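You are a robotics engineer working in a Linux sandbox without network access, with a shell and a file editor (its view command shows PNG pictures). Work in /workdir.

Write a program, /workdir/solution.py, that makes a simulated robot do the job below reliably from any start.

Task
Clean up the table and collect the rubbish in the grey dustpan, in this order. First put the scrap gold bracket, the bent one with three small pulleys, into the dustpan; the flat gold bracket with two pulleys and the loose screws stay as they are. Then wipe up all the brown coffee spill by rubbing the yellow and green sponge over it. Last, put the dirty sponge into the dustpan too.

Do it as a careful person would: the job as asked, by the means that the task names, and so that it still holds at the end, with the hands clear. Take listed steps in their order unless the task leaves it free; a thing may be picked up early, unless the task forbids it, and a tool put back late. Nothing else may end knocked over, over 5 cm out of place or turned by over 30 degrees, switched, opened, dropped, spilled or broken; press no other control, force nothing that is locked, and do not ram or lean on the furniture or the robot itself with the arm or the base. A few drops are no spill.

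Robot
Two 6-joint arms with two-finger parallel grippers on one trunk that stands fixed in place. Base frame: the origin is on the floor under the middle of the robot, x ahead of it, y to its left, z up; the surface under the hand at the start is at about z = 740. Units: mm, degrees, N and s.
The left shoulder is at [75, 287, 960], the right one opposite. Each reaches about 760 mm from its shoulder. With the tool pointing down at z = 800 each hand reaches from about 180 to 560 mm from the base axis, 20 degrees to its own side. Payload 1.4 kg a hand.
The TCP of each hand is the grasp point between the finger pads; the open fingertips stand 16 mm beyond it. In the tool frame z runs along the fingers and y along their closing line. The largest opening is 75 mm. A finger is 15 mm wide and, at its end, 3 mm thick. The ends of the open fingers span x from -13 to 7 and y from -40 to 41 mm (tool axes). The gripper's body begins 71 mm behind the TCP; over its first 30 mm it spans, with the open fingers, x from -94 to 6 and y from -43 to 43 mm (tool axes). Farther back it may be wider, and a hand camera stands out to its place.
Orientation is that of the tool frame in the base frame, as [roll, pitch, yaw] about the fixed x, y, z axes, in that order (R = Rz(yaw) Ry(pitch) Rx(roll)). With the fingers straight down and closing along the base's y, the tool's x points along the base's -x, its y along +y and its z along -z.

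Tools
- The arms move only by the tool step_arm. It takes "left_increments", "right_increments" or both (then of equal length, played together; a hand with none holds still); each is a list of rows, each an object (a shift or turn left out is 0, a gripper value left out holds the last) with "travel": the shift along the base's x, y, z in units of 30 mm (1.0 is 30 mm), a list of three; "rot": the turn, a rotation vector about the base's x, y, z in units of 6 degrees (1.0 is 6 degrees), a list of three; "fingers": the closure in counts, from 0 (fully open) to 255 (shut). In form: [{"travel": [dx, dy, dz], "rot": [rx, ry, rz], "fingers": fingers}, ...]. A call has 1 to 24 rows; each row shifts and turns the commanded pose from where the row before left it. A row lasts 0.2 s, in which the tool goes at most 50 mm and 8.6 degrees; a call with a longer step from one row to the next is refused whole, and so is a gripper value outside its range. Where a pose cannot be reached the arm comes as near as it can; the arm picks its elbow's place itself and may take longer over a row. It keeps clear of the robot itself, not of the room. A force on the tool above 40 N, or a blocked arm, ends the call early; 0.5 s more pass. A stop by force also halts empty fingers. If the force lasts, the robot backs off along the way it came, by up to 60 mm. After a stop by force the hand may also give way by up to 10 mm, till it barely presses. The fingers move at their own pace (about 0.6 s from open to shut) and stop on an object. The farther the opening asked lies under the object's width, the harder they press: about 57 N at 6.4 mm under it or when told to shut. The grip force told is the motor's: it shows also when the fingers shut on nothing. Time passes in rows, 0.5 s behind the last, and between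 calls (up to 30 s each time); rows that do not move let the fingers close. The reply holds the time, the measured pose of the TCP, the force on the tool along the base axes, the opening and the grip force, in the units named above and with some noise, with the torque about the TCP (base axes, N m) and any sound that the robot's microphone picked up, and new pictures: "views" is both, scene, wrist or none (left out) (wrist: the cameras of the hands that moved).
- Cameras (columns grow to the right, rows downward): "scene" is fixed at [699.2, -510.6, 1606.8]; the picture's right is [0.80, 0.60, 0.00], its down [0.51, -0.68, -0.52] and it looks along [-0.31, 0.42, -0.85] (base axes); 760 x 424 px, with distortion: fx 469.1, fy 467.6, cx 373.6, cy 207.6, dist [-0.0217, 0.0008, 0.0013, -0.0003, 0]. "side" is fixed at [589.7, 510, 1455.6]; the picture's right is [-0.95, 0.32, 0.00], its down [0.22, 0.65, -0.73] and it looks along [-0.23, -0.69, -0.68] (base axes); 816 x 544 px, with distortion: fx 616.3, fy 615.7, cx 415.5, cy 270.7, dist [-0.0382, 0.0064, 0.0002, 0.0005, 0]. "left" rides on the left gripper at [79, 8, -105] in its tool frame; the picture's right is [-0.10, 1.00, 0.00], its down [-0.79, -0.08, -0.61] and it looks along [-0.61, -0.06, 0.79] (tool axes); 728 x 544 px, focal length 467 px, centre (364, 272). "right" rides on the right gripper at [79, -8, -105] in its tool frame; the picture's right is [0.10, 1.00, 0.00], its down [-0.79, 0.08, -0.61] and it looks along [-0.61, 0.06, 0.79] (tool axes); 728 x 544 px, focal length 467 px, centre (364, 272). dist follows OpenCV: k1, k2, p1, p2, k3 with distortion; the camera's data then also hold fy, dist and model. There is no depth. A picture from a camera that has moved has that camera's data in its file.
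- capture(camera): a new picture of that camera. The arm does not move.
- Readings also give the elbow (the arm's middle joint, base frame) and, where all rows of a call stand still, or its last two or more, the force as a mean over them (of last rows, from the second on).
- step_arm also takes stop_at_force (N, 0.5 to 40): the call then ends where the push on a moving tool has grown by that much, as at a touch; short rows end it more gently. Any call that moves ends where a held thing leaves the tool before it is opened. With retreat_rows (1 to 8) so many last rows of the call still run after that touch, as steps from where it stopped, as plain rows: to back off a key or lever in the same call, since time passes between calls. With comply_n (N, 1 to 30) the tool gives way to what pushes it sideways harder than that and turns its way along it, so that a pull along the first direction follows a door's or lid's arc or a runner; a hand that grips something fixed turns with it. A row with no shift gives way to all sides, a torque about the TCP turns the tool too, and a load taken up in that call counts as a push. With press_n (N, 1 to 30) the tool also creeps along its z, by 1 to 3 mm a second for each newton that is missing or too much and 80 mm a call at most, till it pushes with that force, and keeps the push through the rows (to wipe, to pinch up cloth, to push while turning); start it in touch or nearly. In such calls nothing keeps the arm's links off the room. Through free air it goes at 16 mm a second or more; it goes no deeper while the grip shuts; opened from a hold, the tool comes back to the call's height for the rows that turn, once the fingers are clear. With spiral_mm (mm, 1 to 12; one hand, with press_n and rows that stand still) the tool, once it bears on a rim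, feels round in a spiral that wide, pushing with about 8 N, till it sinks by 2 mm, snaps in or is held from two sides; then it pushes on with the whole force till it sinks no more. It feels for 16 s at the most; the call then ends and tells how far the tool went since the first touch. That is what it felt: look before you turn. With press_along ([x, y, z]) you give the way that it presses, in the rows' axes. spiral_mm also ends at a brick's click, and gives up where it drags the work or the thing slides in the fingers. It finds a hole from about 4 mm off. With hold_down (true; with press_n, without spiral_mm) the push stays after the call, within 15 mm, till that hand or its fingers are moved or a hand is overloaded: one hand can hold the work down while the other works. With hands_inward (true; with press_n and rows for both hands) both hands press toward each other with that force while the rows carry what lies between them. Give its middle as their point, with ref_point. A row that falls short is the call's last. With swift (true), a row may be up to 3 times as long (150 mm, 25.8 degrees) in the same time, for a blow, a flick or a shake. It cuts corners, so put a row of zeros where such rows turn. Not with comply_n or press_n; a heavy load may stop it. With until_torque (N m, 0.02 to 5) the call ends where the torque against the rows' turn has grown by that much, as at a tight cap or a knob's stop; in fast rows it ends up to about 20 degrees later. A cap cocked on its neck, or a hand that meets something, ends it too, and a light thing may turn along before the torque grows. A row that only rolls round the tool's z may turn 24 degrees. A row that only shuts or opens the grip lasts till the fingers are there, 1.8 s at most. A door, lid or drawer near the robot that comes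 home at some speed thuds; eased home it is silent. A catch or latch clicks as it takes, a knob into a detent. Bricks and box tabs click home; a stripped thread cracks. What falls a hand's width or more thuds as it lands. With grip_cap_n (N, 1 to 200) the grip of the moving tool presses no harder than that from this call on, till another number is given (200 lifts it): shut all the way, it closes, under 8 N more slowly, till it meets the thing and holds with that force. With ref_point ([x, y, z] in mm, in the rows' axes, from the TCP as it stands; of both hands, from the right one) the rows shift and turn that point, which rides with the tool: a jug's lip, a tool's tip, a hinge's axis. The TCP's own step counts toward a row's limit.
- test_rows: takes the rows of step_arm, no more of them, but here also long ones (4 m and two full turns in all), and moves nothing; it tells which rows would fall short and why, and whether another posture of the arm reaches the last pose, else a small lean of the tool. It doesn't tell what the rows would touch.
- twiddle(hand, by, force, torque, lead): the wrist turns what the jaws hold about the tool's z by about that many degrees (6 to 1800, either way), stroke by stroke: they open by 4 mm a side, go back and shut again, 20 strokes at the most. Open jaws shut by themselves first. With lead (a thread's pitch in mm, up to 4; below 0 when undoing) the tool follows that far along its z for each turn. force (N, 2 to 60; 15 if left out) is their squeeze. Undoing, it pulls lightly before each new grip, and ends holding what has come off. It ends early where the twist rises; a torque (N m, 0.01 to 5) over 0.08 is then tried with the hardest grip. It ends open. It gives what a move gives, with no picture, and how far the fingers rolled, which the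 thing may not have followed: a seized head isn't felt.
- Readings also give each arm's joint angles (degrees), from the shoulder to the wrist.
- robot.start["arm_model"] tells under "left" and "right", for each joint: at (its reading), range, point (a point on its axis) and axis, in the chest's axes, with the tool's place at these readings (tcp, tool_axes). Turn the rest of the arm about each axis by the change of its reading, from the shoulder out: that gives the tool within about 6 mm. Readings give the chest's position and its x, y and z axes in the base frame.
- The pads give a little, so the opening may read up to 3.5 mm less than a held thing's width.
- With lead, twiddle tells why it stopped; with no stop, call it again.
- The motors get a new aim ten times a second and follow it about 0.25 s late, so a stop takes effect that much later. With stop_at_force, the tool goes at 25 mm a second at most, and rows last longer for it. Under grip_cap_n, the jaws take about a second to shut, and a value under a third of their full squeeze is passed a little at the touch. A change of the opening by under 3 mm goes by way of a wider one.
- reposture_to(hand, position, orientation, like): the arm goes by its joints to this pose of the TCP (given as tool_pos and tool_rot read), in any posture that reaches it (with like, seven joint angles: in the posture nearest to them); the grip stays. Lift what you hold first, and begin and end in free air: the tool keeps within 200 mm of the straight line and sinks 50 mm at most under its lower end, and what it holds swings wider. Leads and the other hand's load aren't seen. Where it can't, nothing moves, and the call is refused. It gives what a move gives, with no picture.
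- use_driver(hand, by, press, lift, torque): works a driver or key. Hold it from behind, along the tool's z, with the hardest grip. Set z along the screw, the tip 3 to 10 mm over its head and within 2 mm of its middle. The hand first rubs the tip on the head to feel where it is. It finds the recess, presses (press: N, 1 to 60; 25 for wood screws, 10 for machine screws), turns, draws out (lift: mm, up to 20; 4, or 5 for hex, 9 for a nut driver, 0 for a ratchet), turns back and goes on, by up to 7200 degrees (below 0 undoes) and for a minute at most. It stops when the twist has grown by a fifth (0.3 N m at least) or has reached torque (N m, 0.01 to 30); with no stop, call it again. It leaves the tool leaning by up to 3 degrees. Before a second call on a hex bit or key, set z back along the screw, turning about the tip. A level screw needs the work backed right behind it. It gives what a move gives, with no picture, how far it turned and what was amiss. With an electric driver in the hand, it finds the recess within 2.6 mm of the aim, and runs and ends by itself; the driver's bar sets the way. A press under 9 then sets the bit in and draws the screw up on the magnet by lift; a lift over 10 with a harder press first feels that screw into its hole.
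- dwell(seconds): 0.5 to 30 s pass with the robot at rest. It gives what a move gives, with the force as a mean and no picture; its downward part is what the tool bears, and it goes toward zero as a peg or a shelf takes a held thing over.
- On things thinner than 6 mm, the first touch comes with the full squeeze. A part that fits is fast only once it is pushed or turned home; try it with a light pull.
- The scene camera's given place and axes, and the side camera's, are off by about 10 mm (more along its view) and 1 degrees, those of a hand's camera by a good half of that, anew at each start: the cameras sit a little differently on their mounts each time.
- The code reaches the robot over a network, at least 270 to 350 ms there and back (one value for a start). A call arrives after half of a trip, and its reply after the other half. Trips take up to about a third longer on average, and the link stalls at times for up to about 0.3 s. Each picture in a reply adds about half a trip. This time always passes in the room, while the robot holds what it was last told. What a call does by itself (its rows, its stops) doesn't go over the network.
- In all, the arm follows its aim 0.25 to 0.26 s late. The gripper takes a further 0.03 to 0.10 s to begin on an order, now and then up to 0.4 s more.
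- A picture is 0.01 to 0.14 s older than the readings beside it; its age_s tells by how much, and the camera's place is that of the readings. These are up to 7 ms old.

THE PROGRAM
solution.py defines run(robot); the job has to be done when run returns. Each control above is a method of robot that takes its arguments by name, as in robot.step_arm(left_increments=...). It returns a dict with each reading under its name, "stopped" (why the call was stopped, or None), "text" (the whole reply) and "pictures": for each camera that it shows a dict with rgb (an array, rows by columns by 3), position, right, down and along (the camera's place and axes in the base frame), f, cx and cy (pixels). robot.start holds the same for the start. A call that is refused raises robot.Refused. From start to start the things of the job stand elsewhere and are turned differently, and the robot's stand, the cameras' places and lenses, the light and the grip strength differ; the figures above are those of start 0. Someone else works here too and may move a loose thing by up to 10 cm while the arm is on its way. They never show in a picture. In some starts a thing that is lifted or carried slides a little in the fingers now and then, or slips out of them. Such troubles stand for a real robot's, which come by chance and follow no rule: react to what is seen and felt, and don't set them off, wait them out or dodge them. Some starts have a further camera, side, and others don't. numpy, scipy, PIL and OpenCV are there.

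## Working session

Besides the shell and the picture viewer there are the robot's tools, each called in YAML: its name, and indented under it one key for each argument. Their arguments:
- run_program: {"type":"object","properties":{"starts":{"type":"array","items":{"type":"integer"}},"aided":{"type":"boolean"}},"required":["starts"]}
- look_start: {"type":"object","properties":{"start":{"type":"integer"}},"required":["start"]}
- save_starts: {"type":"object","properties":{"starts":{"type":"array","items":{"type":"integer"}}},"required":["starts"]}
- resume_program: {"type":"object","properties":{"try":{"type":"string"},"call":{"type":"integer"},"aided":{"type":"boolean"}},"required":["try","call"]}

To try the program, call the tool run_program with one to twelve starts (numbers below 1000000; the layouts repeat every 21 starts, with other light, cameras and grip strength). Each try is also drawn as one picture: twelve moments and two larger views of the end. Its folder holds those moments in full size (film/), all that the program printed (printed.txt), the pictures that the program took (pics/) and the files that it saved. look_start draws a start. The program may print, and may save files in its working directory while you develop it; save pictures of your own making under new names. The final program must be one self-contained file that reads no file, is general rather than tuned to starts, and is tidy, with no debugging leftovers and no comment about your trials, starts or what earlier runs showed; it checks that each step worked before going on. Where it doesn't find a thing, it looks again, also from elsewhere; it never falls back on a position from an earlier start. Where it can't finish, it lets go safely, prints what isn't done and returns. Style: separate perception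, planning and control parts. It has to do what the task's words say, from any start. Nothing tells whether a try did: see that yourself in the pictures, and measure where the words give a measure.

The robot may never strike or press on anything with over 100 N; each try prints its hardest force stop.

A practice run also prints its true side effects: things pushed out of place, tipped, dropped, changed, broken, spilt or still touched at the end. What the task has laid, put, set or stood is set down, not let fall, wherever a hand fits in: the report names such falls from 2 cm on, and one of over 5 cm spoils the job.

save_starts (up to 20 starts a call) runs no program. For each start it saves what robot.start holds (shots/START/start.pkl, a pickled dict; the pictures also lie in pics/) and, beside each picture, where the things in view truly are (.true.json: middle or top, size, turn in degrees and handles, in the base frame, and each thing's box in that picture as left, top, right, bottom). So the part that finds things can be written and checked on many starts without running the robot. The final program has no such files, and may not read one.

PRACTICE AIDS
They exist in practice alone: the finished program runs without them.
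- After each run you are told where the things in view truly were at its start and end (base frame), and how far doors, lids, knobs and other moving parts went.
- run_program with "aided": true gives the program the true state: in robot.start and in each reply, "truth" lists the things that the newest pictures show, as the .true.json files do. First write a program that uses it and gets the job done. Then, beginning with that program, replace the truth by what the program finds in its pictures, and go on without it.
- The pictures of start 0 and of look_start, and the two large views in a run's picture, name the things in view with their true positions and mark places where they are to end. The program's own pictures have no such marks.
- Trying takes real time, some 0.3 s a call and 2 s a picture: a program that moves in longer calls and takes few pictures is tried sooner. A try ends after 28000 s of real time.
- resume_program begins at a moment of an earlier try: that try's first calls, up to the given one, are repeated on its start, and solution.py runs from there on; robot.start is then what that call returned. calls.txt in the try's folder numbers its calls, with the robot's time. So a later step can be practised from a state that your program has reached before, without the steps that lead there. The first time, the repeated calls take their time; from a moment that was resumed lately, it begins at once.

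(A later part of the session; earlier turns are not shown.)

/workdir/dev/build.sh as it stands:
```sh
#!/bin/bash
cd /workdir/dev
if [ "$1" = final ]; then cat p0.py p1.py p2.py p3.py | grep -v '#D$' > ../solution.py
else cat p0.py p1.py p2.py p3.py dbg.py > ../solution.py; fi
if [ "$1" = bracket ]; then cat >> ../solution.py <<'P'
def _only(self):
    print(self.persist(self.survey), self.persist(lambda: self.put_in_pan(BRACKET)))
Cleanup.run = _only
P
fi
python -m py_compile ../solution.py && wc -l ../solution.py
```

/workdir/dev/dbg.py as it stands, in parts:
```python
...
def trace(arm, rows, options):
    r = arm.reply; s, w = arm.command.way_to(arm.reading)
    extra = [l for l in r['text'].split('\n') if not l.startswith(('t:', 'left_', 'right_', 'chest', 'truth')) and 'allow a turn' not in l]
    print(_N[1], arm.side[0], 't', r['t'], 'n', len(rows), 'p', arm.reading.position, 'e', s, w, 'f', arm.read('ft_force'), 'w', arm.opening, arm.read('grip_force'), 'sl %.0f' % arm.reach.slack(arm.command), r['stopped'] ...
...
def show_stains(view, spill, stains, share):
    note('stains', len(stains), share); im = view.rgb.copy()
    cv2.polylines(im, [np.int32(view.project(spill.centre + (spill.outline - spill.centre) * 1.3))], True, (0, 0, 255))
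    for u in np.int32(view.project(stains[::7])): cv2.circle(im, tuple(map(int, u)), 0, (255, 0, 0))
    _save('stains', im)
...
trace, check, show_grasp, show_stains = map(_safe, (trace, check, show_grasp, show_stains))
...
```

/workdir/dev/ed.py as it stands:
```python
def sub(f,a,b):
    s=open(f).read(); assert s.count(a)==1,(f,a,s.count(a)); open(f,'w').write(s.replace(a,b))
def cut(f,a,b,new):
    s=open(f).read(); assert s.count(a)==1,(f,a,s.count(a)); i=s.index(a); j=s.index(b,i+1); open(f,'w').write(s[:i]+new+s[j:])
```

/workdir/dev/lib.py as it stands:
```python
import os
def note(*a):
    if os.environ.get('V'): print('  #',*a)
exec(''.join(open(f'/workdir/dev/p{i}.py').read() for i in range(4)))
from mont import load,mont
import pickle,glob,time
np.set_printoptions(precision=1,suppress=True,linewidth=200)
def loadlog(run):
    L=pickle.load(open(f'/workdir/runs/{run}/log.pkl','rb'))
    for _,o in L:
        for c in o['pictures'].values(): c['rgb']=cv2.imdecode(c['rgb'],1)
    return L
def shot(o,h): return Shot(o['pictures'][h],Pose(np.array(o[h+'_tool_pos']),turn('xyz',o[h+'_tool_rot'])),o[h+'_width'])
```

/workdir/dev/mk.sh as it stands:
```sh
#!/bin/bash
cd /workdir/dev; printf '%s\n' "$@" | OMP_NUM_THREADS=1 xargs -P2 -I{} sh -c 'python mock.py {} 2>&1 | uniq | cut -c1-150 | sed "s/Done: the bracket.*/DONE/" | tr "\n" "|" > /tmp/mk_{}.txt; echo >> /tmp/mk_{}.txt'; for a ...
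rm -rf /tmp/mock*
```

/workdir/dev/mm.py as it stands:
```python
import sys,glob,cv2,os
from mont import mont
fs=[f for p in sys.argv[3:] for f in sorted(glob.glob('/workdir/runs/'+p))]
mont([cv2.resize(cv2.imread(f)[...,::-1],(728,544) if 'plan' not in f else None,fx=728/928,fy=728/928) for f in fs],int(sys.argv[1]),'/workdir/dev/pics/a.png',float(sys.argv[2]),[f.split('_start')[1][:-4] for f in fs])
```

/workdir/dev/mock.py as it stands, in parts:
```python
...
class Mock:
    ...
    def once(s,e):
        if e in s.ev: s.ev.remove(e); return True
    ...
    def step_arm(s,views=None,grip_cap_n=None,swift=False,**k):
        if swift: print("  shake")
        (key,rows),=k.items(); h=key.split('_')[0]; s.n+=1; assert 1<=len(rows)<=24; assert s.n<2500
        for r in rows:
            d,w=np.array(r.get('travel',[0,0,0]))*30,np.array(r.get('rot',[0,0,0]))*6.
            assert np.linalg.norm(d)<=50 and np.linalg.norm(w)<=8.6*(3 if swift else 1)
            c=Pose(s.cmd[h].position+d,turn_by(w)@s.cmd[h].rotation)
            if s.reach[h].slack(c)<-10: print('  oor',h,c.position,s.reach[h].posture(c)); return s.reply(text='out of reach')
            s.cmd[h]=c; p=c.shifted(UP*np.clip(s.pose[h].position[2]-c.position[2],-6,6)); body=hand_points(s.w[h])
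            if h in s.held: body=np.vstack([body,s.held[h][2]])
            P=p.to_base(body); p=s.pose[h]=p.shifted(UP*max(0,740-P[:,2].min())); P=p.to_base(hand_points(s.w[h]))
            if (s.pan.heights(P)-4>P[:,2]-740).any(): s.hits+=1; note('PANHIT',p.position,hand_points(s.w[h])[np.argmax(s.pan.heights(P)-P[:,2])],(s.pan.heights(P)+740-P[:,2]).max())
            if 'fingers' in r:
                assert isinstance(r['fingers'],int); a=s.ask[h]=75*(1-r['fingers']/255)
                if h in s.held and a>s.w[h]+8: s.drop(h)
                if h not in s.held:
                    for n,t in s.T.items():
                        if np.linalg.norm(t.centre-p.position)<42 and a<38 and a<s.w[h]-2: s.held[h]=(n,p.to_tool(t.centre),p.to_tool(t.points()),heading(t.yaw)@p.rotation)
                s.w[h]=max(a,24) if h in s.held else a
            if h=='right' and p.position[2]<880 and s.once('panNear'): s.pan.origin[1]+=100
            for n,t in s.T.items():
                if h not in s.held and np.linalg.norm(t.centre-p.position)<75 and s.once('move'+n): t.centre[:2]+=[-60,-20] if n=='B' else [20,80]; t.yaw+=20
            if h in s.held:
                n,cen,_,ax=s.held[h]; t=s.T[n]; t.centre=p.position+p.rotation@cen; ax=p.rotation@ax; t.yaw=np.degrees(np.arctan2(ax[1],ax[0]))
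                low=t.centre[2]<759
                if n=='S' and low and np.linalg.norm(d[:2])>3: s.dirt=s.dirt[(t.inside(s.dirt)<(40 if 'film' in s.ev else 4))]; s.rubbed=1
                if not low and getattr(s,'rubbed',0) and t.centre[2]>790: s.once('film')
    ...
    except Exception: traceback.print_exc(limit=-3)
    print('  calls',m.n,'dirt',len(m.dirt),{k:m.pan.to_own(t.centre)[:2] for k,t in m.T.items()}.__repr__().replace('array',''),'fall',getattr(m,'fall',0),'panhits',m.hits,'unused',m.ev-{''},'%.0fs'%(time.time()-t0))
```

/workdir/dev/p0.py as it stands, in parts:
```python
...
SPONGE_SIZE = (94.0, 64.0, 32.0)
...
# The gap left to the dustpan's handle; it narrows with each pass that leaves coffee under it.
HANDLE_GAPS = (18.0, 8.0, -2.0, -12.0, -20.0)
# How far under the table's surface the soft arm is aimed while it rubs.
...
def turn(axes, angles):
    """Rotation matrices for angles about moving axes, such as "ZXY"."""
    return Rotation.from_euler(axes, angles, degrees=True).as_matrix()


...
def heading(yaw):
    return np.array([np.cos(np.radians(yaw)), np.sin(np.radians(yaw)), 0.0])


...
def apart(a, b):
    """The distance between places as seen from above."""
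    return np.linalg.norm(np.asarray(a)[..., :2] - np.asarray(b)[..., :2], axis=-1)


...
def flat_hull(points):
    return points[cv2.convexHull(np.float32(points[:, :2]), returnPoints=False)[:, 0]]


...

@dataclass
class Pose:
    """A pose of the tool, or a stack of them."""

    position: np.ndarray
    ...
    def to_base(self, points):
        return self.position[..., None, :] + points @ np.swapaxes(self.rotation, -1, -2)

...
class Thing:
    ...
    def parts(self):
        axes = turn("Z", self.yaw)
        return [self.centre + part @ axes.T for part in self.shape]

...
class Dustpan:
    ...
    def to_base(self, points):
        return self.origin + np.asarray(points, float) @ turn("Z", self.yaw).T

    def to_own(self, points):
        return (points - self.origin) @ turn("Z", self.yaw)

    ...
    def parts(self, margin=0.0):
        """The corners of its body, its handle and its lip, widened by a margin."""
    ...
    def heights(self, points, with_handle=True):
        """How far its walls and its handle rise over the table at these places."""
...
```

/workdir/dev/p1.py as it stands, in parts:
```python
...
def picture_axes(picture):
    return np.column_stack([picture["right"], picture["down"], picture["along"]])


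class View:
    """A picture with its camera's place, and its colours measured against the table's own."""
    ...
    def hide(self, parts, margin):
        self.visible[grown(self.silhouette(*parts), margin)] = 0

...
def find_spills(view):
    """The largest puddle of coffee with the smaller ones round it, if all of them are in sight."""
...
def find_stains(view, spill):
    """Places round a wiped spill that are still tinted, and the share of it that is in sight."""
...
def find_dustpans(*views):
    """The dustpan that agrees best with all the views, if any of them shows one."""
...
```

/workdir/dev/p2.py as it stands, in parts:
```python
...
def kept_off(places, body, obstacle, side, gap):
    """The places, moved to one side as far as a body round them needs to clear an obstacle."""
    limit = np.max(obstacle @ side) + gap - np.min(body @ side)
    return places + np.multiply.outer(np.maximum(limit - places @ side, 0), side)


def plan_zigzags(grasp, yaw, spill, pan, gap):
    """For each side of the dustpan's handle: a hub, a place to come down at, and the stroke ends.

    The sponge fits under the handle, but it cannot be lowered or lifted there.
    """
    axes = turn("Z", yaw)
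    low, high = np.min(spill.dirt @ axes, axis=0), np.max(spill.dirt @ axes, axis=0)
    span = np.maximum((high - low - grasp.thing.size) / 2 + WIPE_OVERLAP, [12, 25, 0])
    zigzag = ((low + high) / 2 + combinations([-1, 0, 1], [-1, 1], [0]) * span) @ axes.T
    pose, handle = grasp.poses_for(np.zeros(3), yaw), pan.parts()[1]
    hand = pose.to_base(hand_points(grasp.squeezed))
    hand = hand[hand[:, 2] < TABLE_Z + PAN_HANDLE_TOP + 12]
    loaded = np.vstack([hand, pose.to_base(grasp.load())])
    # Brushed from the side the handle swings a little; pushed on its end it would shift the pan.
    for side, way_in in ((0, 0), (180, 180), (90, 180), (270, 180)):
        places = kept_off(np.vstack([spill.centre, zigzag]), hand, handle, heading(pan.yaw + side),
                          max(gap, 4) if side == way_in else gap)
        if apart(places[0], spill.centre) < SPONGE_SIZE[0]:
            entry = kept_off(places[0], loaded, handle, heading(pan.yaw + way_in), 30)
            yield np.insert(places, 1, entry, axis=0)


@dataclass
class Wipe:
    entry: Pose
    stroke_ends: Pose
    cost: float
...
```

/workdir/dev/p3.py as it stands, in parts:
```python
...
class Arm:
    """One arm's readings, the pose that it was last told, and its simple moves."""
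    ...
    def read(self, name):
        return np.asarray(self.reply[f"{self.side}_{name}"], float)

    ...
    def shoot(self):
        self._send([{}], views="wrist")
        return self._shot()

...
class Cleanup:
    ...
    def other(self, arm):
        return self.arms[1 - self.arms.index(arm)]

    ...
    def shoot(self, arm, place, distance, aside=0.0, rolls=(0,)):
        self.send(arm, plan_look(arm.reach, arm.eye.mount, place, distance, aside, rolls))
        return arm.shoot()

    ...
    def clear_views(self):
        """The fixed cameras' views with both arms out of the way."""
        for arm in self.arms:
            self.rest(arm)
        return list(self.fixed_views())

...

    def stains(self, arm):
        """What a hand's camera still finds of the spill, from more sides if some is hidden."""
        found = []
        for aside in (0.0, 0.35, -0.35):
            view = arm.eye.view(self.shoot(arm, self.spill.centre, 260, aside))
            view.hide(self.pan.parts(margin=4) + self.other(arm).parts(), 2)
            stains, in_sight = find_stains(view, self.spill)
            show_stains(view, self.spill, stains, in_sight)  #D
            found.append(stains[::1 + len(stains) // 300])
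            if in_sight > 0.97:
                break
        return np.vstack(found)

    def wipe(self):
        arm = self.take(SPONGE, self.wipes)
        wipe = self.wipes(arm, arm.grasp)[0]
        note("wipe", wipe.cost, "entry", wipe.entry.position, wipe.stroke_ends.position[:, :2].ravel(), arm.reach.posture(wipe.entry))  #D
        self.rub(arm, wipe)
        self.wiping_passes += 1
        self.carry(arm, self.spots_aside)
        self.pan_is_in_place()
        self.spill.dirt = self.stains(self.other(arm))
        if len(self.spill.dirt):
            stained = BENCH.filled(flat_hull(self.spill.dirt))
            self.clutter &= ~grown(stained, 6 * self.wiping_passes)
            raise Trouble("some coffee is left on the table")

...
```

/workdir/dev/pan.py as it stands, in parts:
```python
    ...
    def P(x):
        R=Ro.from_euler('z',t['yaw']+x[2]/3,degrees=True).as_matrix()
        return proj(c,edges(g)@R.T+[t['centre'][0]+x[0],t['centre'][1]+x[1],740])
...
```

```bash
cd /workdir/dev; grep -n "def find_stains" -A28 p1.py; ls ../runs/055_start98 | head -80 | tr '\n' ' '; cat dbg.py | head -90
```

```text
159:def find_stains(view, spill):
160-    """Places round a wiped spill that are still tinted, and the share of it that is in sight."""
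161-    grid = spill.surroundings(100)
162-    wetted = grid.filled(spill.outline)
163-    seen = ~grown(view.top_down(view.visible, grid) == 0, 3)
164-    if not seen[wetted].any():
165-        return np.empty((0, 3)), 0.0
166-    # Shadows are slightly warmer than the lit table; the second term cancels that.
167-    tint = view.warm + 0.1 * np.log(np.clip(view.light, 0.3, 1.0))
168-    tint = cv2.GaussianBlur(view.top_down(tint, grid), (0, 0), 1.2)
169-    tint -= np.median(tint[seen])
170-    foreign = grown(opened(view.top_down(np.uint8(view.green() | view.gold()), grid), 2), 8)
171-    film = opened(tint > 0.04, 2) & grown(wetted, 8)
172-    drops = (tint > 0.12) & (view.top_down(view.red, grid) > 0.07) & grown(wetted, 40)
173-    stains = grid.points()[(film | drops) & seen & ~foreign > 0]
174-    in_sight = float(np.mean((seen & (tint > -0.08))[wetted]))
175-    return stains if len(stains) >= 4 else stains[:0], in_sight
176-
177-
178-def fit_sponge(view, pixels, size, corner, yaws):
179-    """Fits a rounded box on the table to edge pixels; gives it and its mean misfit."""
180-    levels = np.array([view.to_plane(pixels, TABLE_Z + z) for z in np.linspace(1, size[2], 9)])
181-    core = np.array(size[:2]) / 2 - corner
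182-
183-    def misfit(pose):
184-        x, y, yaw, swell = pose
185-        beyond = np.abs((levels - [x, y, 0]) @ turn("Z", yaw))[..., :2] - core
186-        distance = np.linalg.norm(np.maximum(beyond, 0), axis=-1) + np.minimum(beyond.max(-1), 0)
187-        return np.append(distance.min(axis=0) - corner - swell, [swell / 2] * (len(pixels) // 4))
calls.txt d001_bracket_examine.jpg d002_plan.jpg d003_bracket_servo.jpg d004_bracket_servo.jpg d005_bracket_held.jpg d006_plan.jpg d007_bracket_held.jpg d008_bracket_examine.jpg d009_sponge_examine.jpg d010_plan.jpg d011_sponge_servo.jpg d012_sponge_servo.jpg d013_sponge_held.jpg d014_sponge_held.jpg d015_plan.jpg d016_sponge_held.jpg d017_stains.jpg d018_stains.jpg d019_stains.jpg d020_sponge_held.jpg d021_plan.jpg d022_sponge_held.jpg d023_stains.jpg d024_stains.jpg d025_stains.jpg d026_sponge_held.jpg d027_plan.jpg d028_sponge_held.jpg d029_stains.jpg d030_stains.jpg d031_stains.jpg d032_sponge_held.jpg d033_plan.jpg d034_sponge_held.jpg d035_stains.jpg d036_stains.jpg d037_stains.jpg d038_plan.jpg d039_sponge_held.jpg d040_sponge_examine.jpg d041_plan.jpg d042_sponge_servo.jpg d043_sponge_servo.jpg d044_sponge_held.jpg d045_plan.jpg d046_sponge_held.jpg d047_sponge_examine.jpg d048_final.jpg film film.png log.pkl pics printed.txt solution.py trace.txt 

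import os, pickle, time, traceback
np.set_printoptions(precision=1, suppress=True, linewidth=250)
_TR = open('trace.txt', 'w'); _TRUTH = {}; _N = [0, 0]; _LOG = []
_NAMES = {'bracket': 'three pulley bracket', 'sponge': 'sponge', 'pan': 'dustpan'}
def note(*a):
    print('#', *[round(float(x), 2) if isinstance(x, (float, np.floating)) else x for x in a], file=_TR, flush=True)
def trace(arm, rows, options):
    r = arm.reply; s, w = arm.command.way_to(arm.reading)
    extra = [l for l in r['text'].split('\n') if not l.startswith(('t:', 'left_', 'right_', 'chest', 'truth')) and 'allow a turn' not in l]
    print(_N[1], arm.side[0], 't', r['t'], 'n', len(rows), 'p', arm.reading.position, 'e', s, w, 'f', arm.read('ft_force'), 'w', arm.opening, arm.read('grip_force'), 'sl %.0f' % arm.reach.slack(arm.command), r['stopped'] or '', ' | '.join(extra)[:300], file=_TR, flush=True)
def _save(tag, im):
    _N[0] += 1; cv2.imwrite('d%03d_%s.jpg' % (_N[0], tag), np.ascontiguousarray(im[..., ::-1]))
_vi = View.__init__
def _init(self, picture, *a, **k):
    _vi(self, picture, *a, **k); self.rgb = np.asarray(picture['rgb'], np.uint8)
View.__init__ = _init
def _yaw(t):
    if 'yaw' in t: return t['yaw']
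    if 'corners' not in t: return 0
    k = np.array(t['corners'], float); e = max([k[1] - k[0], k[2] - k[1]], key=lambda v: np.hypot(*v[:2])); return np.degrees(np.arctan2(e[1], e[0]))
def check(name, thing, tag='', view=None, arm=None):
    t = _TRUTH.get(_NAMES[name]); e = ''
    if t and thing is not None:
        c = thing.origin if name == 'pan' else thing.centre
        e = ('err', c - t['centre'], 'yaw', round(float(skew(thing.yaw, _yaw(t)))))
    if t and arm: e = ('in hand', arm.pose.to_tool(np.array(t['centre'])), 'thought', arm.grasp.pose.to_tool(arm.grasp.thing.centre))
    note('check', name, tag, thing and (getattr(thing, 'centre', getattr(thing, 'origin', 0)), round(float(thing.yaw)), np.array(getattr(thing, 'size', 0)), bool(getattr(thing, 'whole', 1))), *e)
    if view is not None:
        im = view.rgb.copy(); im[cv2.morphologyEx(view.visible, cv2.MORPH_GRADIENT, disc(1)) > 0] = (0, 90, 255)
        if thing is not None and thing.shape:
            for q in thing.parts(): cv2.polylines(im, [cv2.convexHull(np.int32(view.project(q)))], True, (255, 0, 0))
        elif thing is not None:
            for k in (0, 1): cv2.polylines(im, [np.int32(view.project(thing.points()[np.array([0, 2, 6, 4]) + k]))], True, (255, 0, 0))
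        _save(name + '_' + tag.split()[0], im)
def show_grasp(job, arm, g):
    note('plan', arm.side, g.kind.name, 'open', g.grip.opening, 'cost', g.cost, 'at', g.pose.position, 'posture', arm.reach.posture(g.pose), 'zxy', Rotation.from_matrix(g.pose.rotation @ FINGERS_DOWN).as_euler('ZXY', degrees=True), 'thing yaw', g.thing.yaw, 'slack', arm.reach.slack(g.pose))
    H = job.terrain(without=g.kind).heights; im = cv2.resize(np.dstack([np.uint8(255 - H * 3.5)] * 3), None, fx=2, fy=2)
    for P, col in ((g.pose.to_base(hand_points(g.grip.opening)), None), (g.thing.points(5), (0, 160, 0))):
        for p in P[np.argsort(-P[:, 2])]:
            u = (p[:2] - BENCH.low) / BENCH.cell * 2; h = int(np.clip((p[2] - TABLE_Z) * 4, 0, 255))
            cv2.circle(im, (int(u[1]), int(u[0])), 1, col or (255 - h, 0, h), -1)
    _save('plan', im[::-1, ::-1])
def show_stains(view, spill, stains, share):
    note('stains', len(stains), share); im = view.rgb.copy()
    cv2.polylines(im, [np.int32(view.project(spill.centre + (spill.outline - spill.centre) * 1.3))], True, (0, 0, 255))
    for u in np.int32(view.project(stains[::7])): cv2.circle(im, tuple(map(int, u)), 0, (255, 0, 0))
    _save('stains', im)
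def _safe(f):
    def g(*a, **k):
        try: f(*a, **k)
        except Exception as e: print('hook', f.__name__, repr(e))
    return g
trace, check, show_grasp, show_stains = map(_safe, (trace, check, show_grasp, show_stains))
class _Robot:
    def __init__(s, r): s.r = r; s.start = r.start; s.Refused = r.Refused; s._t(r.start)
    def _t(s, o):
        for t in o.get('truth') or []: _TRUTH[t['name']] = t
        if 'left_width' in o: s.last = o
        if o.get('pictures'): _LOG.append((_N[1], {k: v for k, v in {**s.last, **o}.items() if k != 'text'}))
        _N[1] += 1
        return o
    def step_arm(s, **k): return s._t(s.r.step_arm(**k))
    def reposture_to(s, **k): note('resync'); return s._t(s.r.reposture_to(**k))
    def capture(s, **k): return s._t(s.r.capture(**k))
ATTEMPTS = 6
def final_look(job):
    try:
        arm = job.arms[0 if job.arms[1].grasp else 1]; view = arm.eye.view(job.shoot(arm, job.spill.centre, 260)); view.hide(job.pan.parts(), 8)
        st, share = find_stains(view, job.spill); note('final stains', len(st), share); _save('final', view.rgb)
        if len(st): print('FINAL STAINS', len(st))
    except Exception as e: print('final look', repr(e))
_run = run
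def run(robot):
    try: _run(_Robot(robot))
    except Exception: traceback.print_exc(file=_TR); raise
    finally:
        _TR.flush()
        for _, o in _LOG: o['pictures'] = {n: dict(c, rgb=cv2.imencode('.png', np.asarray(c['rgb']))[1]) for n, c in o['pictures'].items()}
        pickle.dump(_LOG, open('log.pkl', 'wb'))
```

```bash
cd /workdir/dev; python mm.py 3 0.6 '055_start98/d01[789]*' '055_start98/d025*' '055_start98/d030*' '055_start98/d031*' '055_start98/d03[567]*'
```

```text
(no output)
```

View /workdir/dev/pics/a.png

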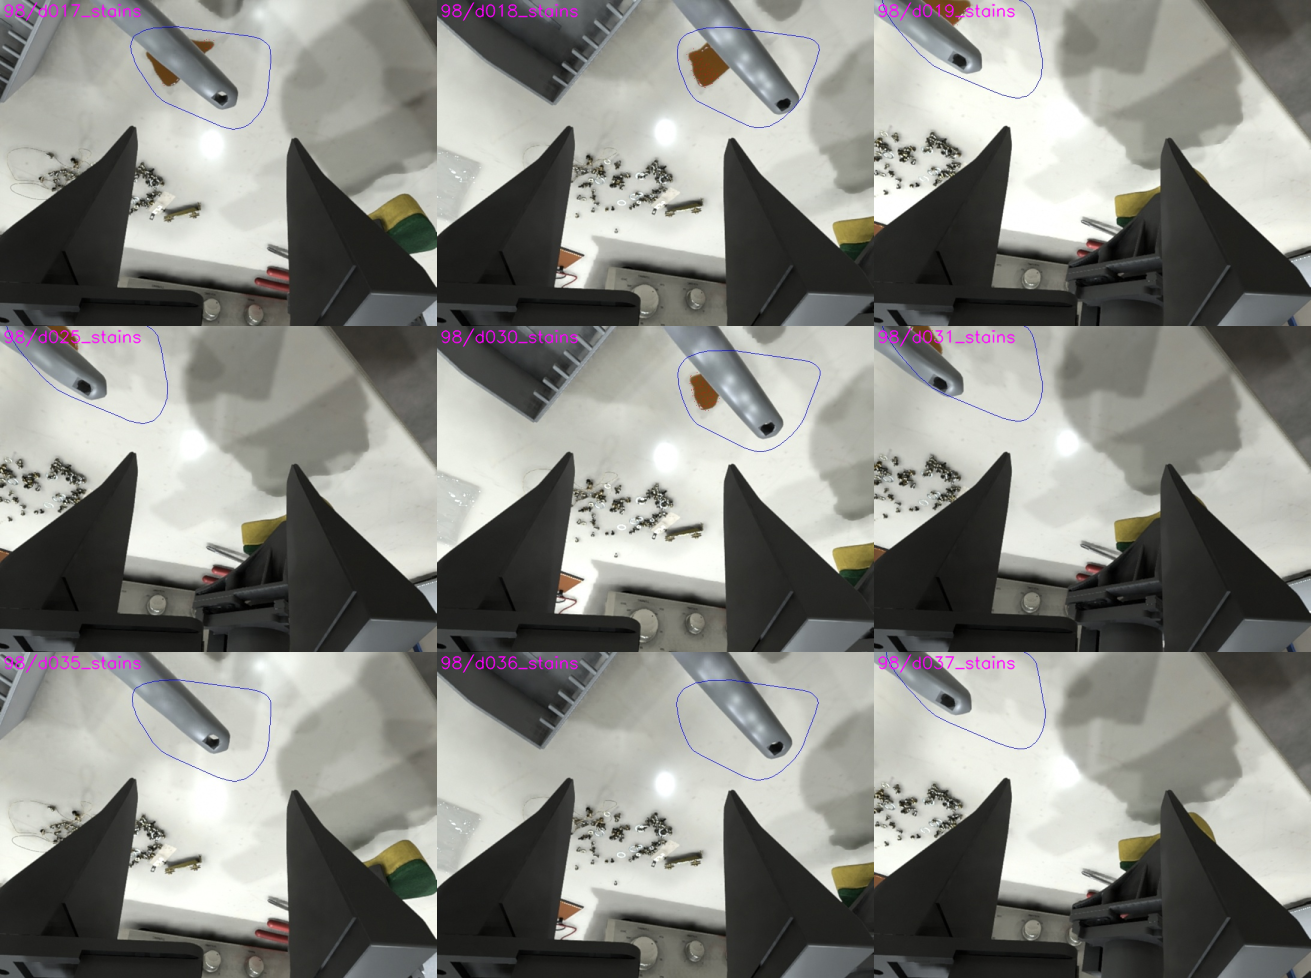

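```bash
cd /workdir/dev; for r in ../runs/055_* ../runs/052_*; do echo -n "$(basename $r): "; grep -E '^# stains' $r/trace.txt | awk '{printf "%s/%s ",$3,$4}'; echo; done; sed -n 1,158p p1.py
```

```text
055_start100: 0/1.0 
055_start101: 0/0.98 
055_start102: 0/1.0 
055_start103: 0/1.0 
055_start104: 0/1.0 
055_start105: 0/1.0 
055_start106: 0/1.0 
055_start107: 0/1.0 
055_start96: 0/0.97 
055_start97: 0/1.0 
055_start98: 108/0.21 584/0.26 330/0.55 19/0.21 609/0.27 145/0.54 8/0.21 575/0.27 4/0.53 0/0.21 0/0.27 0/0.53 
055_start99: 0/1.0 
052_start1000: 0/1.0 
052_start1001: 0/1.0 
052_start1002: 0/1.0 
052_start1003: 0/1.0 
052_start1004: 0/1.0 
052_start1005: 0/1.0 
052_start1006: 0/1.0 
052_start1007: 0/1.0 
052_start1008: 0/1.0 
052_start1009: 0/1.0 
052_start1012: 0/1.0 
052_start1016: 0/1.0 
# --------------------------------------------------------------------------------------------------
# Perception
# --------------------------------------------------------------------------------------------------

def disc(radius):
    size = 2 * max(1, int(round(radius))) + 1
    return cv2.getStructuringElement(cv2.MORPH_ELLIPSE, (size, size))


def opened(mask, radius):
    return cv2.morphologyEx(np.uint8(mask), cv2.MORPH_OPEN, disc(radius))


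def closed(mask, radius):
    return cv2.morphologyEx(np.uint8(mask), cv2.MORPH_CLOSE, disc(radius))


def grown(mask, radius):
    return cv2.dilate(np.uint8(mask), disc(radius)) > 0


def picture_axes(picture):
    return np.column_stack([picture["right"], picture["down"], picture["along"]])


class View:
    """A picture with its camera's place, and its colours measured against the table's own."""

    def __init__(self, picture, origin, axes, white=None):
        self.origin, self.axes = np.asarray(origin, float), axes
        self.focal = np.array([picture["f"], picture.get("fy", picture["f"])])
        self.middle = np.array([picture["cx"], picture["cy"]]) - 0.5
        self.radial = np.asarray(picture.get("dist", (0.0, 0.0)), float)[:2]
        rgb = cv2.GaussianBlur(np.asarray(picture["rgb"], np.float32), (0, 0), 0.8)
        self.visible = np.zeros(rgb.shape[:2], np.uint8)
        self.visible[1:-1, 1:-1] = 1
        table = self._table_colour(rgb)
        self.white = table / table.mean() if white is None else white
        logs = np.log(rgb / self.white + 6).astype(np.float32)
        self.red = logs[..., 0] - logs[..., 1]
        self.yellow = logs[..., 1] - logs[..., 2]
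        self.warm = self.red + self.yellow
        self.light = (rgb.mean(axis=2) / table.mean()).astype(np.float32)

    def _table_colour(self, rgb):
        grid = Grid(WORK_LOW, WORK_HIGH, 6.0)
        colours = self.top_down(rgb, grid)[self.top_down(self.visible, grid) > 0]
        if len(colours) < 100:
            colours = rgb[::8, ::8].reshape(-1, 3)
        light = colours.sum(axis=1)
        return np.median(colours[light >= np.median(light)], axis=0) + 1e-3

    def _stretch(self, flat):
        squared = np.minimum(np.sum(flat ** 2, axis=-1, keepdims=True), 2.0)
        return 1 + self.radial[0] * squared + self.radial[1] * squared ** 2

    def project(self, points):
        local = (np.asarray(points, float) - self.origin) @ self.axes
        flat = local[..., :2] / np.maximum(local[..., 2:], 5.0)
        return flat * self._stretch(flat) * self.focal + self.middle

    def rays(self, pixels):
        flat = bent = (np.asarray(pixels, float) - self.middle) / self.focal
        for _ in range(3):
            flat = bent / self._stretch(flat)
        return np.concatenate([flat, np.ones_like(flat[..., :1])], axis=-1) @ self.axes.T

    def to_plane(self, pixels, z=TABLE_Z):
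        rays = self.rays(pixels)
        return self.origin + rays * (z - self.origin[2]) / np.minimum(rays[..., 2:], -1e-3)

    def top_down(self, layer, grid, z=TABLE_Z):
        pixels = self.project(grid.points(z)).astype(np.float32)
        return cv2.remap(layer, pixels[..., 0], pixels[..., 1], cv2.INTER_LINEAR)

    def pixel_size(self, point):
        return (point - self.origin) @ self.axes[:, 2] / self.focal[0]

    def silhouette(self, *parts):
        """A mask of convex parts, each given by its corners."""
        mask = np.zeros_like(self.visible)
        for corners in parts:
            pixels = np.clip(self.project(corners), -4000, 4000)
            cv2.fillConvexPoly(mask, cv2.convexHull(np.int32(pixels * 4)), 1, shift=2)
        return mask

    def filled(self, outline):
        return cv2.fillPoly(np.zeros_like(self.visible), [outline], 1) > 0

    def hide(self, parts, margin):
        self.visible[grown(self.silhouette(*parts), margin)] = 0

    def share_in_sight(self, thing):
        return cv2.mean(self.visible, self.silhouette(*thing.parts() or [thing.points()]))[0]

    def outlines(self, mask):
        """The outline of each patch of a mask, and which of its points are true edges."""
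        clear = cv2.erode(self.visible, disc(2))
        found, _ = cv2.findContours(np.uint8(mask) & self.visible, cv2.RETR_EXTERNAL,
                                    cv2.CHAIN_APPROX_NONE)
        found = [outline[:, 0] for outline in found if len(outline) >= 12]
        return [(outline, clear[outline[:, 1], outline[:, 0]] > 0) for outline in found]

    def coffee(self):
        return (self.red > 0.2) & (self.yellow > self.red) & (self.yellow < 3.5 * self.red)

    def green(self):
        return (self.red < -0.15) & (self.yellow > 0.08)

    def gold(self):
        return (self.yellow > 0.15) & (np.abs(self.red) < 0.06 + 0.18 * self.yellow)


def principal_box(points, smear):
    """Centre, direction, length and width of an outline that a slanting view has smeared."""
    moments = cv2.moments(np.float32(points[:, :2]))
    spread = np.array([[moments["mu20"], moments["mu11"]], [moments["mu11"], moments["mu02"]]])
    spread = spread / moments["m00"] - np.outer(smear[:2], smear[:2]) / 16
    yaw = np.degrees(np.arctan2(2 * spread[0, 1], spread[0, 0] - spread[1, 1])) / 2
    axes = turn("Z", yaw)
    local = points @ axes
    length, width, _ = np.sqrt(np.maximum(np.ptp(local, axis=0) ** 2 - (smear @ axes) ** 2, 0))
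    return axes @ (local.min(axis=0) + local.max(axis=0)) / 2, yaw, length, width


def find_spills(view):
    """The largest puddle of coffee with the smaller ones round it, if all of them are in sight."""
    patches = [(view.to_plane(outline), true.all())
               for outline, true in view.outlines(opened(view.coffee(), 1))]
    patches = [patch for patch in patches if in_work_area(patch[0].mean(axis=0))]
    largest = max((points for points, _ in patches), key=flat_area, default=None)
    if largest is None or flat_area(largest) < 1000:
        return []
    patches = [patch for patch in patches if apart(patch[0][::4, None], largest[::4]).min() < 15]
    outlines, whole = zip(*patches)
    return [Spill.around(np.vstack(outlines))] if all(whole) else []


def follow_spill(view, spill):
    """Where the middle of a known spill appears, though other things may hide most of it."""
    grid = spill.surroundings(160)
    coffee = view.top_down(view.coffee() & view.visible, grid)
    warm = cv2.GaussianBlur(view.top_down(view.warm, grid), (0, 0), 1)
    bare = opened((warm > -0.03) & (warm < 0.2) & view.top_down(view.visible, grid), 4)
    pattern = cv2.GaussianBlur(np.float32(grid.filled(spill.outline)), (0, 0), 3)
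    wet, dry = (cv2.filter2D(np.float32(mask), -1, pattern / pattern.sum(),
                             borderType=cv2.BORDER_CONSTANT).ravel() for mask in (coffee, bare))
    best = np.argmax(wet - dry)
    note("match", wet[best], dry[best])  #D
    return grid.points().reshape(-1, 3)[best] if wet[best] > 0.15 else None


def complete_spill(view, spill):
    """A known spill as this view shows it, if it shows more of it."""
    seen = [other for other in find_spills(view) if apart(other.centre, spill.centre) < 30]
    return max([spill, *seen], key=lambda option: flat_area(option.outline))
```

```bash
cd /workdir/dev; cat > g28.py <<'E'
from lib import *
import sys,types
for run in sys.argv[1:]:
    L=loadlog(run); st=L[0][1]
    rob=types.SimpleNamespace(start=st); arms=[Arm(rob,s) for s in('left','right')]
    tr=open(f'/workdir/runs/{run}/trace.txt').read().split('\n')
    k=max(i for i,l in enumerate(tr) if l.startswith('# stroke')) if '98' not in run else min(i for i,l in enumerate(tr) if l.startswith('# stroke')); last=int(tr[k-1].split()[0])
    sp={}; out=[]; pan={}
    for n,o in L:
        for name in('scene','side'):
            if name not in o['pictures']: continue
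            c=o['pictures'][name]; v=View(c,c['position'],picture_axes(c))
            for a in arms: a.reply=o
            v.hide([p for a in arms for p in a.parts()],2)
            if name not in sp:
                s=find_spills(v)
                if s: sp[name]=s[0]
            elif n>last:
                p=find_dustpans(v)
                if p: v.hide(p[0].parts(margin=4),2)
                s,sh=find_stains(v,sp[name]); out.append(f'{n}{name[:2]}:{len(s)}/{np.mean(sh):.2f}')
    print(run,*out)
E
python g28.py $(cd ../runs; ls -d 055_* 052_*) 2>&1 | tail -30
```

```text
052_start1000 164si:0/1.00 181si:0/0.95 183si:0/0.95 186si:0/0.95 210si:0/1.00 225si:0/1.00
052_start1001 135si:0/1.00 153si:0/0.95 157si:0/0.95 179si:0/1.00 195si:0/1.00
052_start1002 129si:0/1.00 147si:0/0.74 151si:0/0.74 175si:0/1.00 189si:0/1.00
052_start1003 125si:0/1.00 144si:0/1.00 148si:0/1.00 171si:0/1.00 186si:0/1.00
052_start1004 124si:0/1.00 142si:0/1.00 146si:0/1.00 169si:0/1.00 186si:0/1.00
052_start1005 124si:0/0.97 144si:0/0.94 148si:0/0.93 171si:0/0.02 186si:0/0.23
052_start1006 141si:0/1.00 147si:0/1.00 162si:0/1.00
052_start1007 147si:0/1.00 165si:0/0.87 169si:0/0.87 196si:0/0.00 197sc:0/1.00 214si:0/0.00 215sc:0/1.00
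052_start1008 151si:0/1.00 171si:0/0.59 172sc:0/1.00 176si:0/0.84 200si:0/1.00 217si:0/1.00
052_start1009 127si:0/0.00 128sc:0/1.00 146si:0/0.89 150si:0/0.85 151sc:0/0.99 175si:0/0.91 189si:0/0.91
052_start1012 125si:0/1.00 143si:0/0.40 147si:0/0.40 172si:0/1.00 187si:0/1.00
052_start1016 126si:0/1.00 143si:0/1.00 147si:0/1.00 171si:0/1.00 186si:0/1.00
055_start100 133si:0/0.50 153si:0/0.64 154sc:0/0.99 158si:0/0.82 183si:0/1.00 201si:0/1.00
055_start101 131sc:0/1.00 152sc:0/0.99 156sc:0/0.99 182sc:0/1.00 201sc:0/1.00
055_start102 130si:0/1.00 150si:0/0.94 154si:0/0.94 182si:0/1.00 199si:0/1.00
055_start103 151si:0/1.00 172si:0/1.00 176si:0/1.00 202si:0/1.00 221si:0/1.00
055_start104 140si:0/0.00 141sc:0/1.00 160si:0/0.67 164si:0/0.46 165sc:0/0.87 191si:0/0.57 192sc:0/1.00 212si:0/0.57 213sc:0/1.00
055_start105 134si:0/0.17 154si:0/1.00 155sc:0/1.00 159si:0/1.00 160sc:0/1.00 186si:0/1.00 203si:0/1.00
055_start106 152si:0/1.00 172si:0/0.69 173sc:0/0.86 177si:0/0.90 202si:0/1.00 219si:0/1.00
055_start107 133si:0/1.00 153si:0/0.53 157si:0/0.52 181si:0/0.94 199si:0/1.00
055_start96 133si:0/1.00 153si:0/0.86 157si:0/0.86 181si:0/1.00 197si:0/1.00
055_start97 135si:0/0.71 155si:0/0.75 159si:0/0.71 186si:0/0.23 204si:0/0.00
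055_start98 134si:1761/0.97 178si:1477/0.96 223si:1102/0.90 265si:0/0.97 288si:0/0.97 289sc:0/0.36 293si:0/0.97 317si:0/0.97 335si:0/0.97
055_start99 135si:0/0.49 155si:0/0.88 159si:0/0.88 184si:0/1.00 200si:0/1.00
```

```bash
cd /workdir/dev; cat > /tmp/e.py <<'E'
from ed import *
cut('p2.py','    # Brushed from the side the handle swings','\n\n@dataclass\nclass Wipe','''    for side, way_in in ((0, 0), (180, 180), (90, 180), (270, 180)):
        away = heading(pan.yaw + side)
        hub = kept_off(spill.centre, hand, handle, away, HANDLE_GAPS[0])
        entry = kept_off(hub, loaded, handle, heading(pan.yaw + way_in), 30)
        # Brushed from the side the handle swings a little; pushed on its end it would shift the
        # pan. So strokes that come close to it go straight in and out again.
        wide, close = (kept_off(zigzag, hand, handle, away, width) for width
                       in (2 * HANDLE_GAPS[0] - gap, max(gap, 6) if side == way_in else gap))
        ends = [[out, end, out] if apart(out, end) > 1 else end for out, end in zip(wide, close)]
        if apart(hub, spill.centre) < SPONGE_SIZE[0]:
            yield np.vstack([hub, entry, *ends])
''')
sub('p0.py','HANDLE_GAPS = (18.0, 8.0, -2.0, -12.0, -20.0)','HANDLE_GAPS = (18.0, 0.0, -15.0, -30.0, -40.0)')
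cut('p3.py','    def stains(self, arm):','    def wipe(self):','''    def spill_views(self, arm):
        for aside in (0.0, 0.35, -0.35):
            view = arm.eye.view(self.shoot(arm, self.spill.centre, 260, aside))
            view.hide(self.other(arm).parts(), 2)
            yield view
        yield from self.clear_views()

    def stains(self, arm):
        """What a hand's camera still finds of the spill, and further views if some is hidden."""
        found = []
        for view in self.spill_views(arm):
            view.hide(self.pan.parts(margin=4), 2)
            stains, in_sight = find_stains(view, self.spill)
            show_stains(view, self.spill, stains, in_sight)  #D
            found.append(stains[::1 + len(stains) // 300])
            if in_sight > 0.97:
                break
        return np.vstack(found)

''')
E
python /tmp/e.py 2>&1 || PYTHONPATH=. python /tmp/e.py; cat ed.py; grep -n "def plan_zigzags" -A32 p2.py
```

```text
Traceback (most recent call last):
  File "/tmp/e.py", line 1, in <module>
    from ed import *
ModuleNotFoundError: No module named 'ed'
def sub(f,a,b):
    s=open(f).read(); assert s.count(a)==1,(f,a,s.count(a)); open(f,'w').write(s.replace(a,b))
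def cut(f,a,b,new):
    s=open(f).read(); assert s.count(a)==1,(f,a,s.count(a)); i=s.index(a); j=s.index(b,i+1); open(f,'w').write(s[:i]+new+s[j:])
248:def plan_zigzags(grasp, yaw, spill, pan, gap):
249-    """For each side of the dustpan's handle: a hub, a place to come down at, and the stroke ends.
250-
251-    The sponge fits under the handle, but it cannot be lowered or lifted there.
252-    """
253-    axes = turn("Z", yaw)
254-    low, high = np.min(spill.dirt @ axes, axis=0), np.max(spill.dirt @ axes, axis=0)
255-    span = np.maximum((high - low - grasp.thing.size) / 2 + WIPE_OVERLAP, [12, 25, 0])
256-    zigzag = ((low + high) / 2 + combinations([-1, 0, 1], [-1, 1], [0]) * span) @ axes.T
257-    pose, handle = grasp.poses_for(np.zeros(3), yaw), pan.parts()[1]
258-    hand = pose.to_base(hand_points(grasp.squeezed))
259-    hand = hand[hand[:, 2] < TABLE_Z + PAN_HANDLE_TOP + 12]
260-    loaded = np.vstack([hand, pose.to_base(grasp.load())])
261-    for side, way_in in ((0, 0), (180, 180), (90, 180), (270, 180)):
262-        away = heading(pan.yaw + side)
263-        hub = kept_off(spill.centre, hand, handle, away, HANDLE_GAPS[0])
264-        entry = kept_off(hub, loaded, handle, heading(pan.yaw + way_in), 30)
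265-        # Brushed from the side the handle swings a little; pushed on its end it would shift the
266-        # pan. So strokes that come close to it go straight in and out again.
267-        wide, close = (kept_off(zigzag, hand, handle, away, width) for width
268-                       in (2 * HANDLE_GAPS[0] - gap, max(gap, 6) if side == way_in else gap))
269-        ends = [[out, end, out] if apart(out, end) > 1 else end for out, end in zip(wide, close)]
270-        if apart(hub, spill.centre) < SPONGE_SIZE[0]:
271-            yield np.vstack([hub, entry, *ends])
272-
273-
274-@dataclass
275-class Wipe:
276-    entry: Pose
277-    stroke_ends: Pose
278-    cost: float
279-
280-
```

```bash
cd /workdir/dev; ./build.sh; ./mk.sh 1 14:panNear 3:film 5:panNear
```

```text
1888 ../solution.py
== 1|DONE|  calls 209 dirt 0 {'B': ([ 42., -71.]), 'S': ([44., 19.])} fall {'B': 5, 'S': 5} panhits 0 unused set() 30s|
== 14:panNear|TROUBLE some coffee is left on the table|DONE|  calls 457 dirt 0 {'B': ([46., 50.]), 'S': ([ 44., -40.])} fall {'B': 5, 'S': 5} panhits 72 unused set() 40s|
== 3:film|TROUBLE some coffee is left on the table|DONE|  calls 241 dirt 0 {'B': ([46., 58.]), 'S': ([ 46., -40.])} fall {'B': 5, 'S': 5} panhits 0 unused set() 42s|
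== 5:panNear|TROUBLE some coffee is left on the table|Not done: wipe up the coffee; put the sponge into the dustpan (some coffee is left on the table).|FINAL STAINS 152|  calls 582 dirt 10 {'B': ([ 46., -71.]), 'S': ([-270.,  -51.])} fall {'B': 5, 'S': 5} panhits 180 unused set() 44s|
```

```bash
cd /workdir/dev; cat > e.py <<'E'
from ed import *
sub('mock.py',"            if (s.pan.heights(P)-4>P[:,2]-740).any(): s.hits+=1;","""            if h in s.held:
                for _ in range(40):
                    own=s.pan.to_own(P[P[:,2]<800]); me=s.pan.to_own(p.position)
                    if len(own)<3: break
                    hull=np.float32(flat_hull(own)[:,:2]); pen=[cv2.pointPolygonTest(hull,(x,0.),True) for x in np.arange(-160.,-45,5)]
                    if max(pen)<-12: break
                    dd=d@turn('Z',s.pan.yaw)
                    if np.argmax(pen)==0 and dd[0]>abs(dd[1]): print('  END HIT')
                    R=turn('Z',0.3*np.sign(me[1])); c0=s.pan.to_base([50,0,0]); s.pan=Dustpan(c0+R@(s.pan.origin-c0),s.pan.yaw+0.3*np.sign(me[1])); s.swing=getattr(s,'swing',0)+0.3*np.sign(me[1])
            if (s.pan.heights(P,h not in s.held)-4>P[:,2]-740).any(): s.hits+=1;""")
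sub('mock.py',"            for n,t in s.T.items():\n                if h not in s.held and np","""            for e in [e for e in s.ev if e.startswith('over')]:
                if h=='right' and p.position[2]<880 and s.once(e): a,b=map(float,e[4:].split('_')); s.pan.origin[:2]+=(s.dirt.mean(0)-s.pan.to_base([-a,b,0]))[:2]
            for n,t in s.T.items():\n                if h not in s.held and np""")
sub('mock.py',"'panhits',m.hits,","'panhits',m.hits,'swing',round(getattr(m,'swing',0)),")
E
python e.py; ./mk.sh 14:over160_16 5:panNear 14:over160_-16 14:over150_0 14:over160_35 3:over160_16 7:over160_16 9:over140_0
```

```text
== 14:over160_16|TROUBLE some coffee is left on the table|PAN DOUBT|TROUBLE some coffee is left on the table|PAN DOUBT|DONE|  calls 624 dirt 0 {'B': ([26., 44.]), 'S': ([ 46., -40.])} fall {'B': 5, 'S': 5} panhits 42 swing -26 unused set() 52s|
== 5:panNear|TROUBLE some coffee is left on the table|PAN DOUBT|TROUBLE some coffee is left on the table|PAN DOUBT|TROUBLE some coffee is left on the table|Not done: wipe up the coffee; put the sponge into the dustpan (some coffee is left on the table).|FINAL STAINS 34|  calls 571 dirt 1 {'B': ([ 74., -68.]), 'S': ([-226., -170.])} fall {'B': 5, 'S': 5} panhits 6 swing -23 unused set() 48s|
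== 14:over160_-16|  shake|TROUBLE some coffee is left on the table|PAN DOUBT|DONE|  calls 618 dirt 0 {'B': ([40., 49.]), 'S': ([ 46., -40.])} fall {'B': 5, 'S': 5} panhits 36 swing -8 unused set() 58s|
== 14:over150_0|TROUBLE some coffee is left on the table|PAN DOUBT|DONE|  calls 457 dirt 0 {'B': ([ 53., -57.]), 'S': ([44., 41.])} fall {'B': 5, 'S': 5} panhits 2 swing -11 unused set() 51s|
== 14:over160_35|  shake|TROUBLE some coffee is left on the table|DONE|  calls 387 dirt 0 {'B': ([47., 50.]), 'S': ([ 45., -40.])} fall {'B': 5, 'S': 5} panhits 0 swing 0 unused set() 42s|
== 3:over160_16|TROUBLE some coffee is left on the table|DONE|  calls 353 dirt 0 {'B': ([42., 56.]), 'S': ([ 48., -40.])} fall {'B': 5, 'S': 5} panhits 0 swing -2 unused set() 49s|
== 7:over160_16|TROUBLE some coffee is left on the table|PAN DOUBT|DONE|  calls 462 dirt 0 {'B': ([54., 55.]), 'S': ([ 46., -40.])} fall {'B': 5, 'S': 5} panhits 0 swing 8 unused set() 39s|
== 9:over140_0|TROUBLE some coffee is left on the table|PAN DOUBT|TROUBLE some coffee is left on the table|PAN DOUBT|DONE|  calls 585 dirt 0 {'B': ([66., 49.]), 'S': ([ 45., -41.])} fall {'B': 5, 'S': 5} panhits 0 swing 22 unused set() 53s|
```

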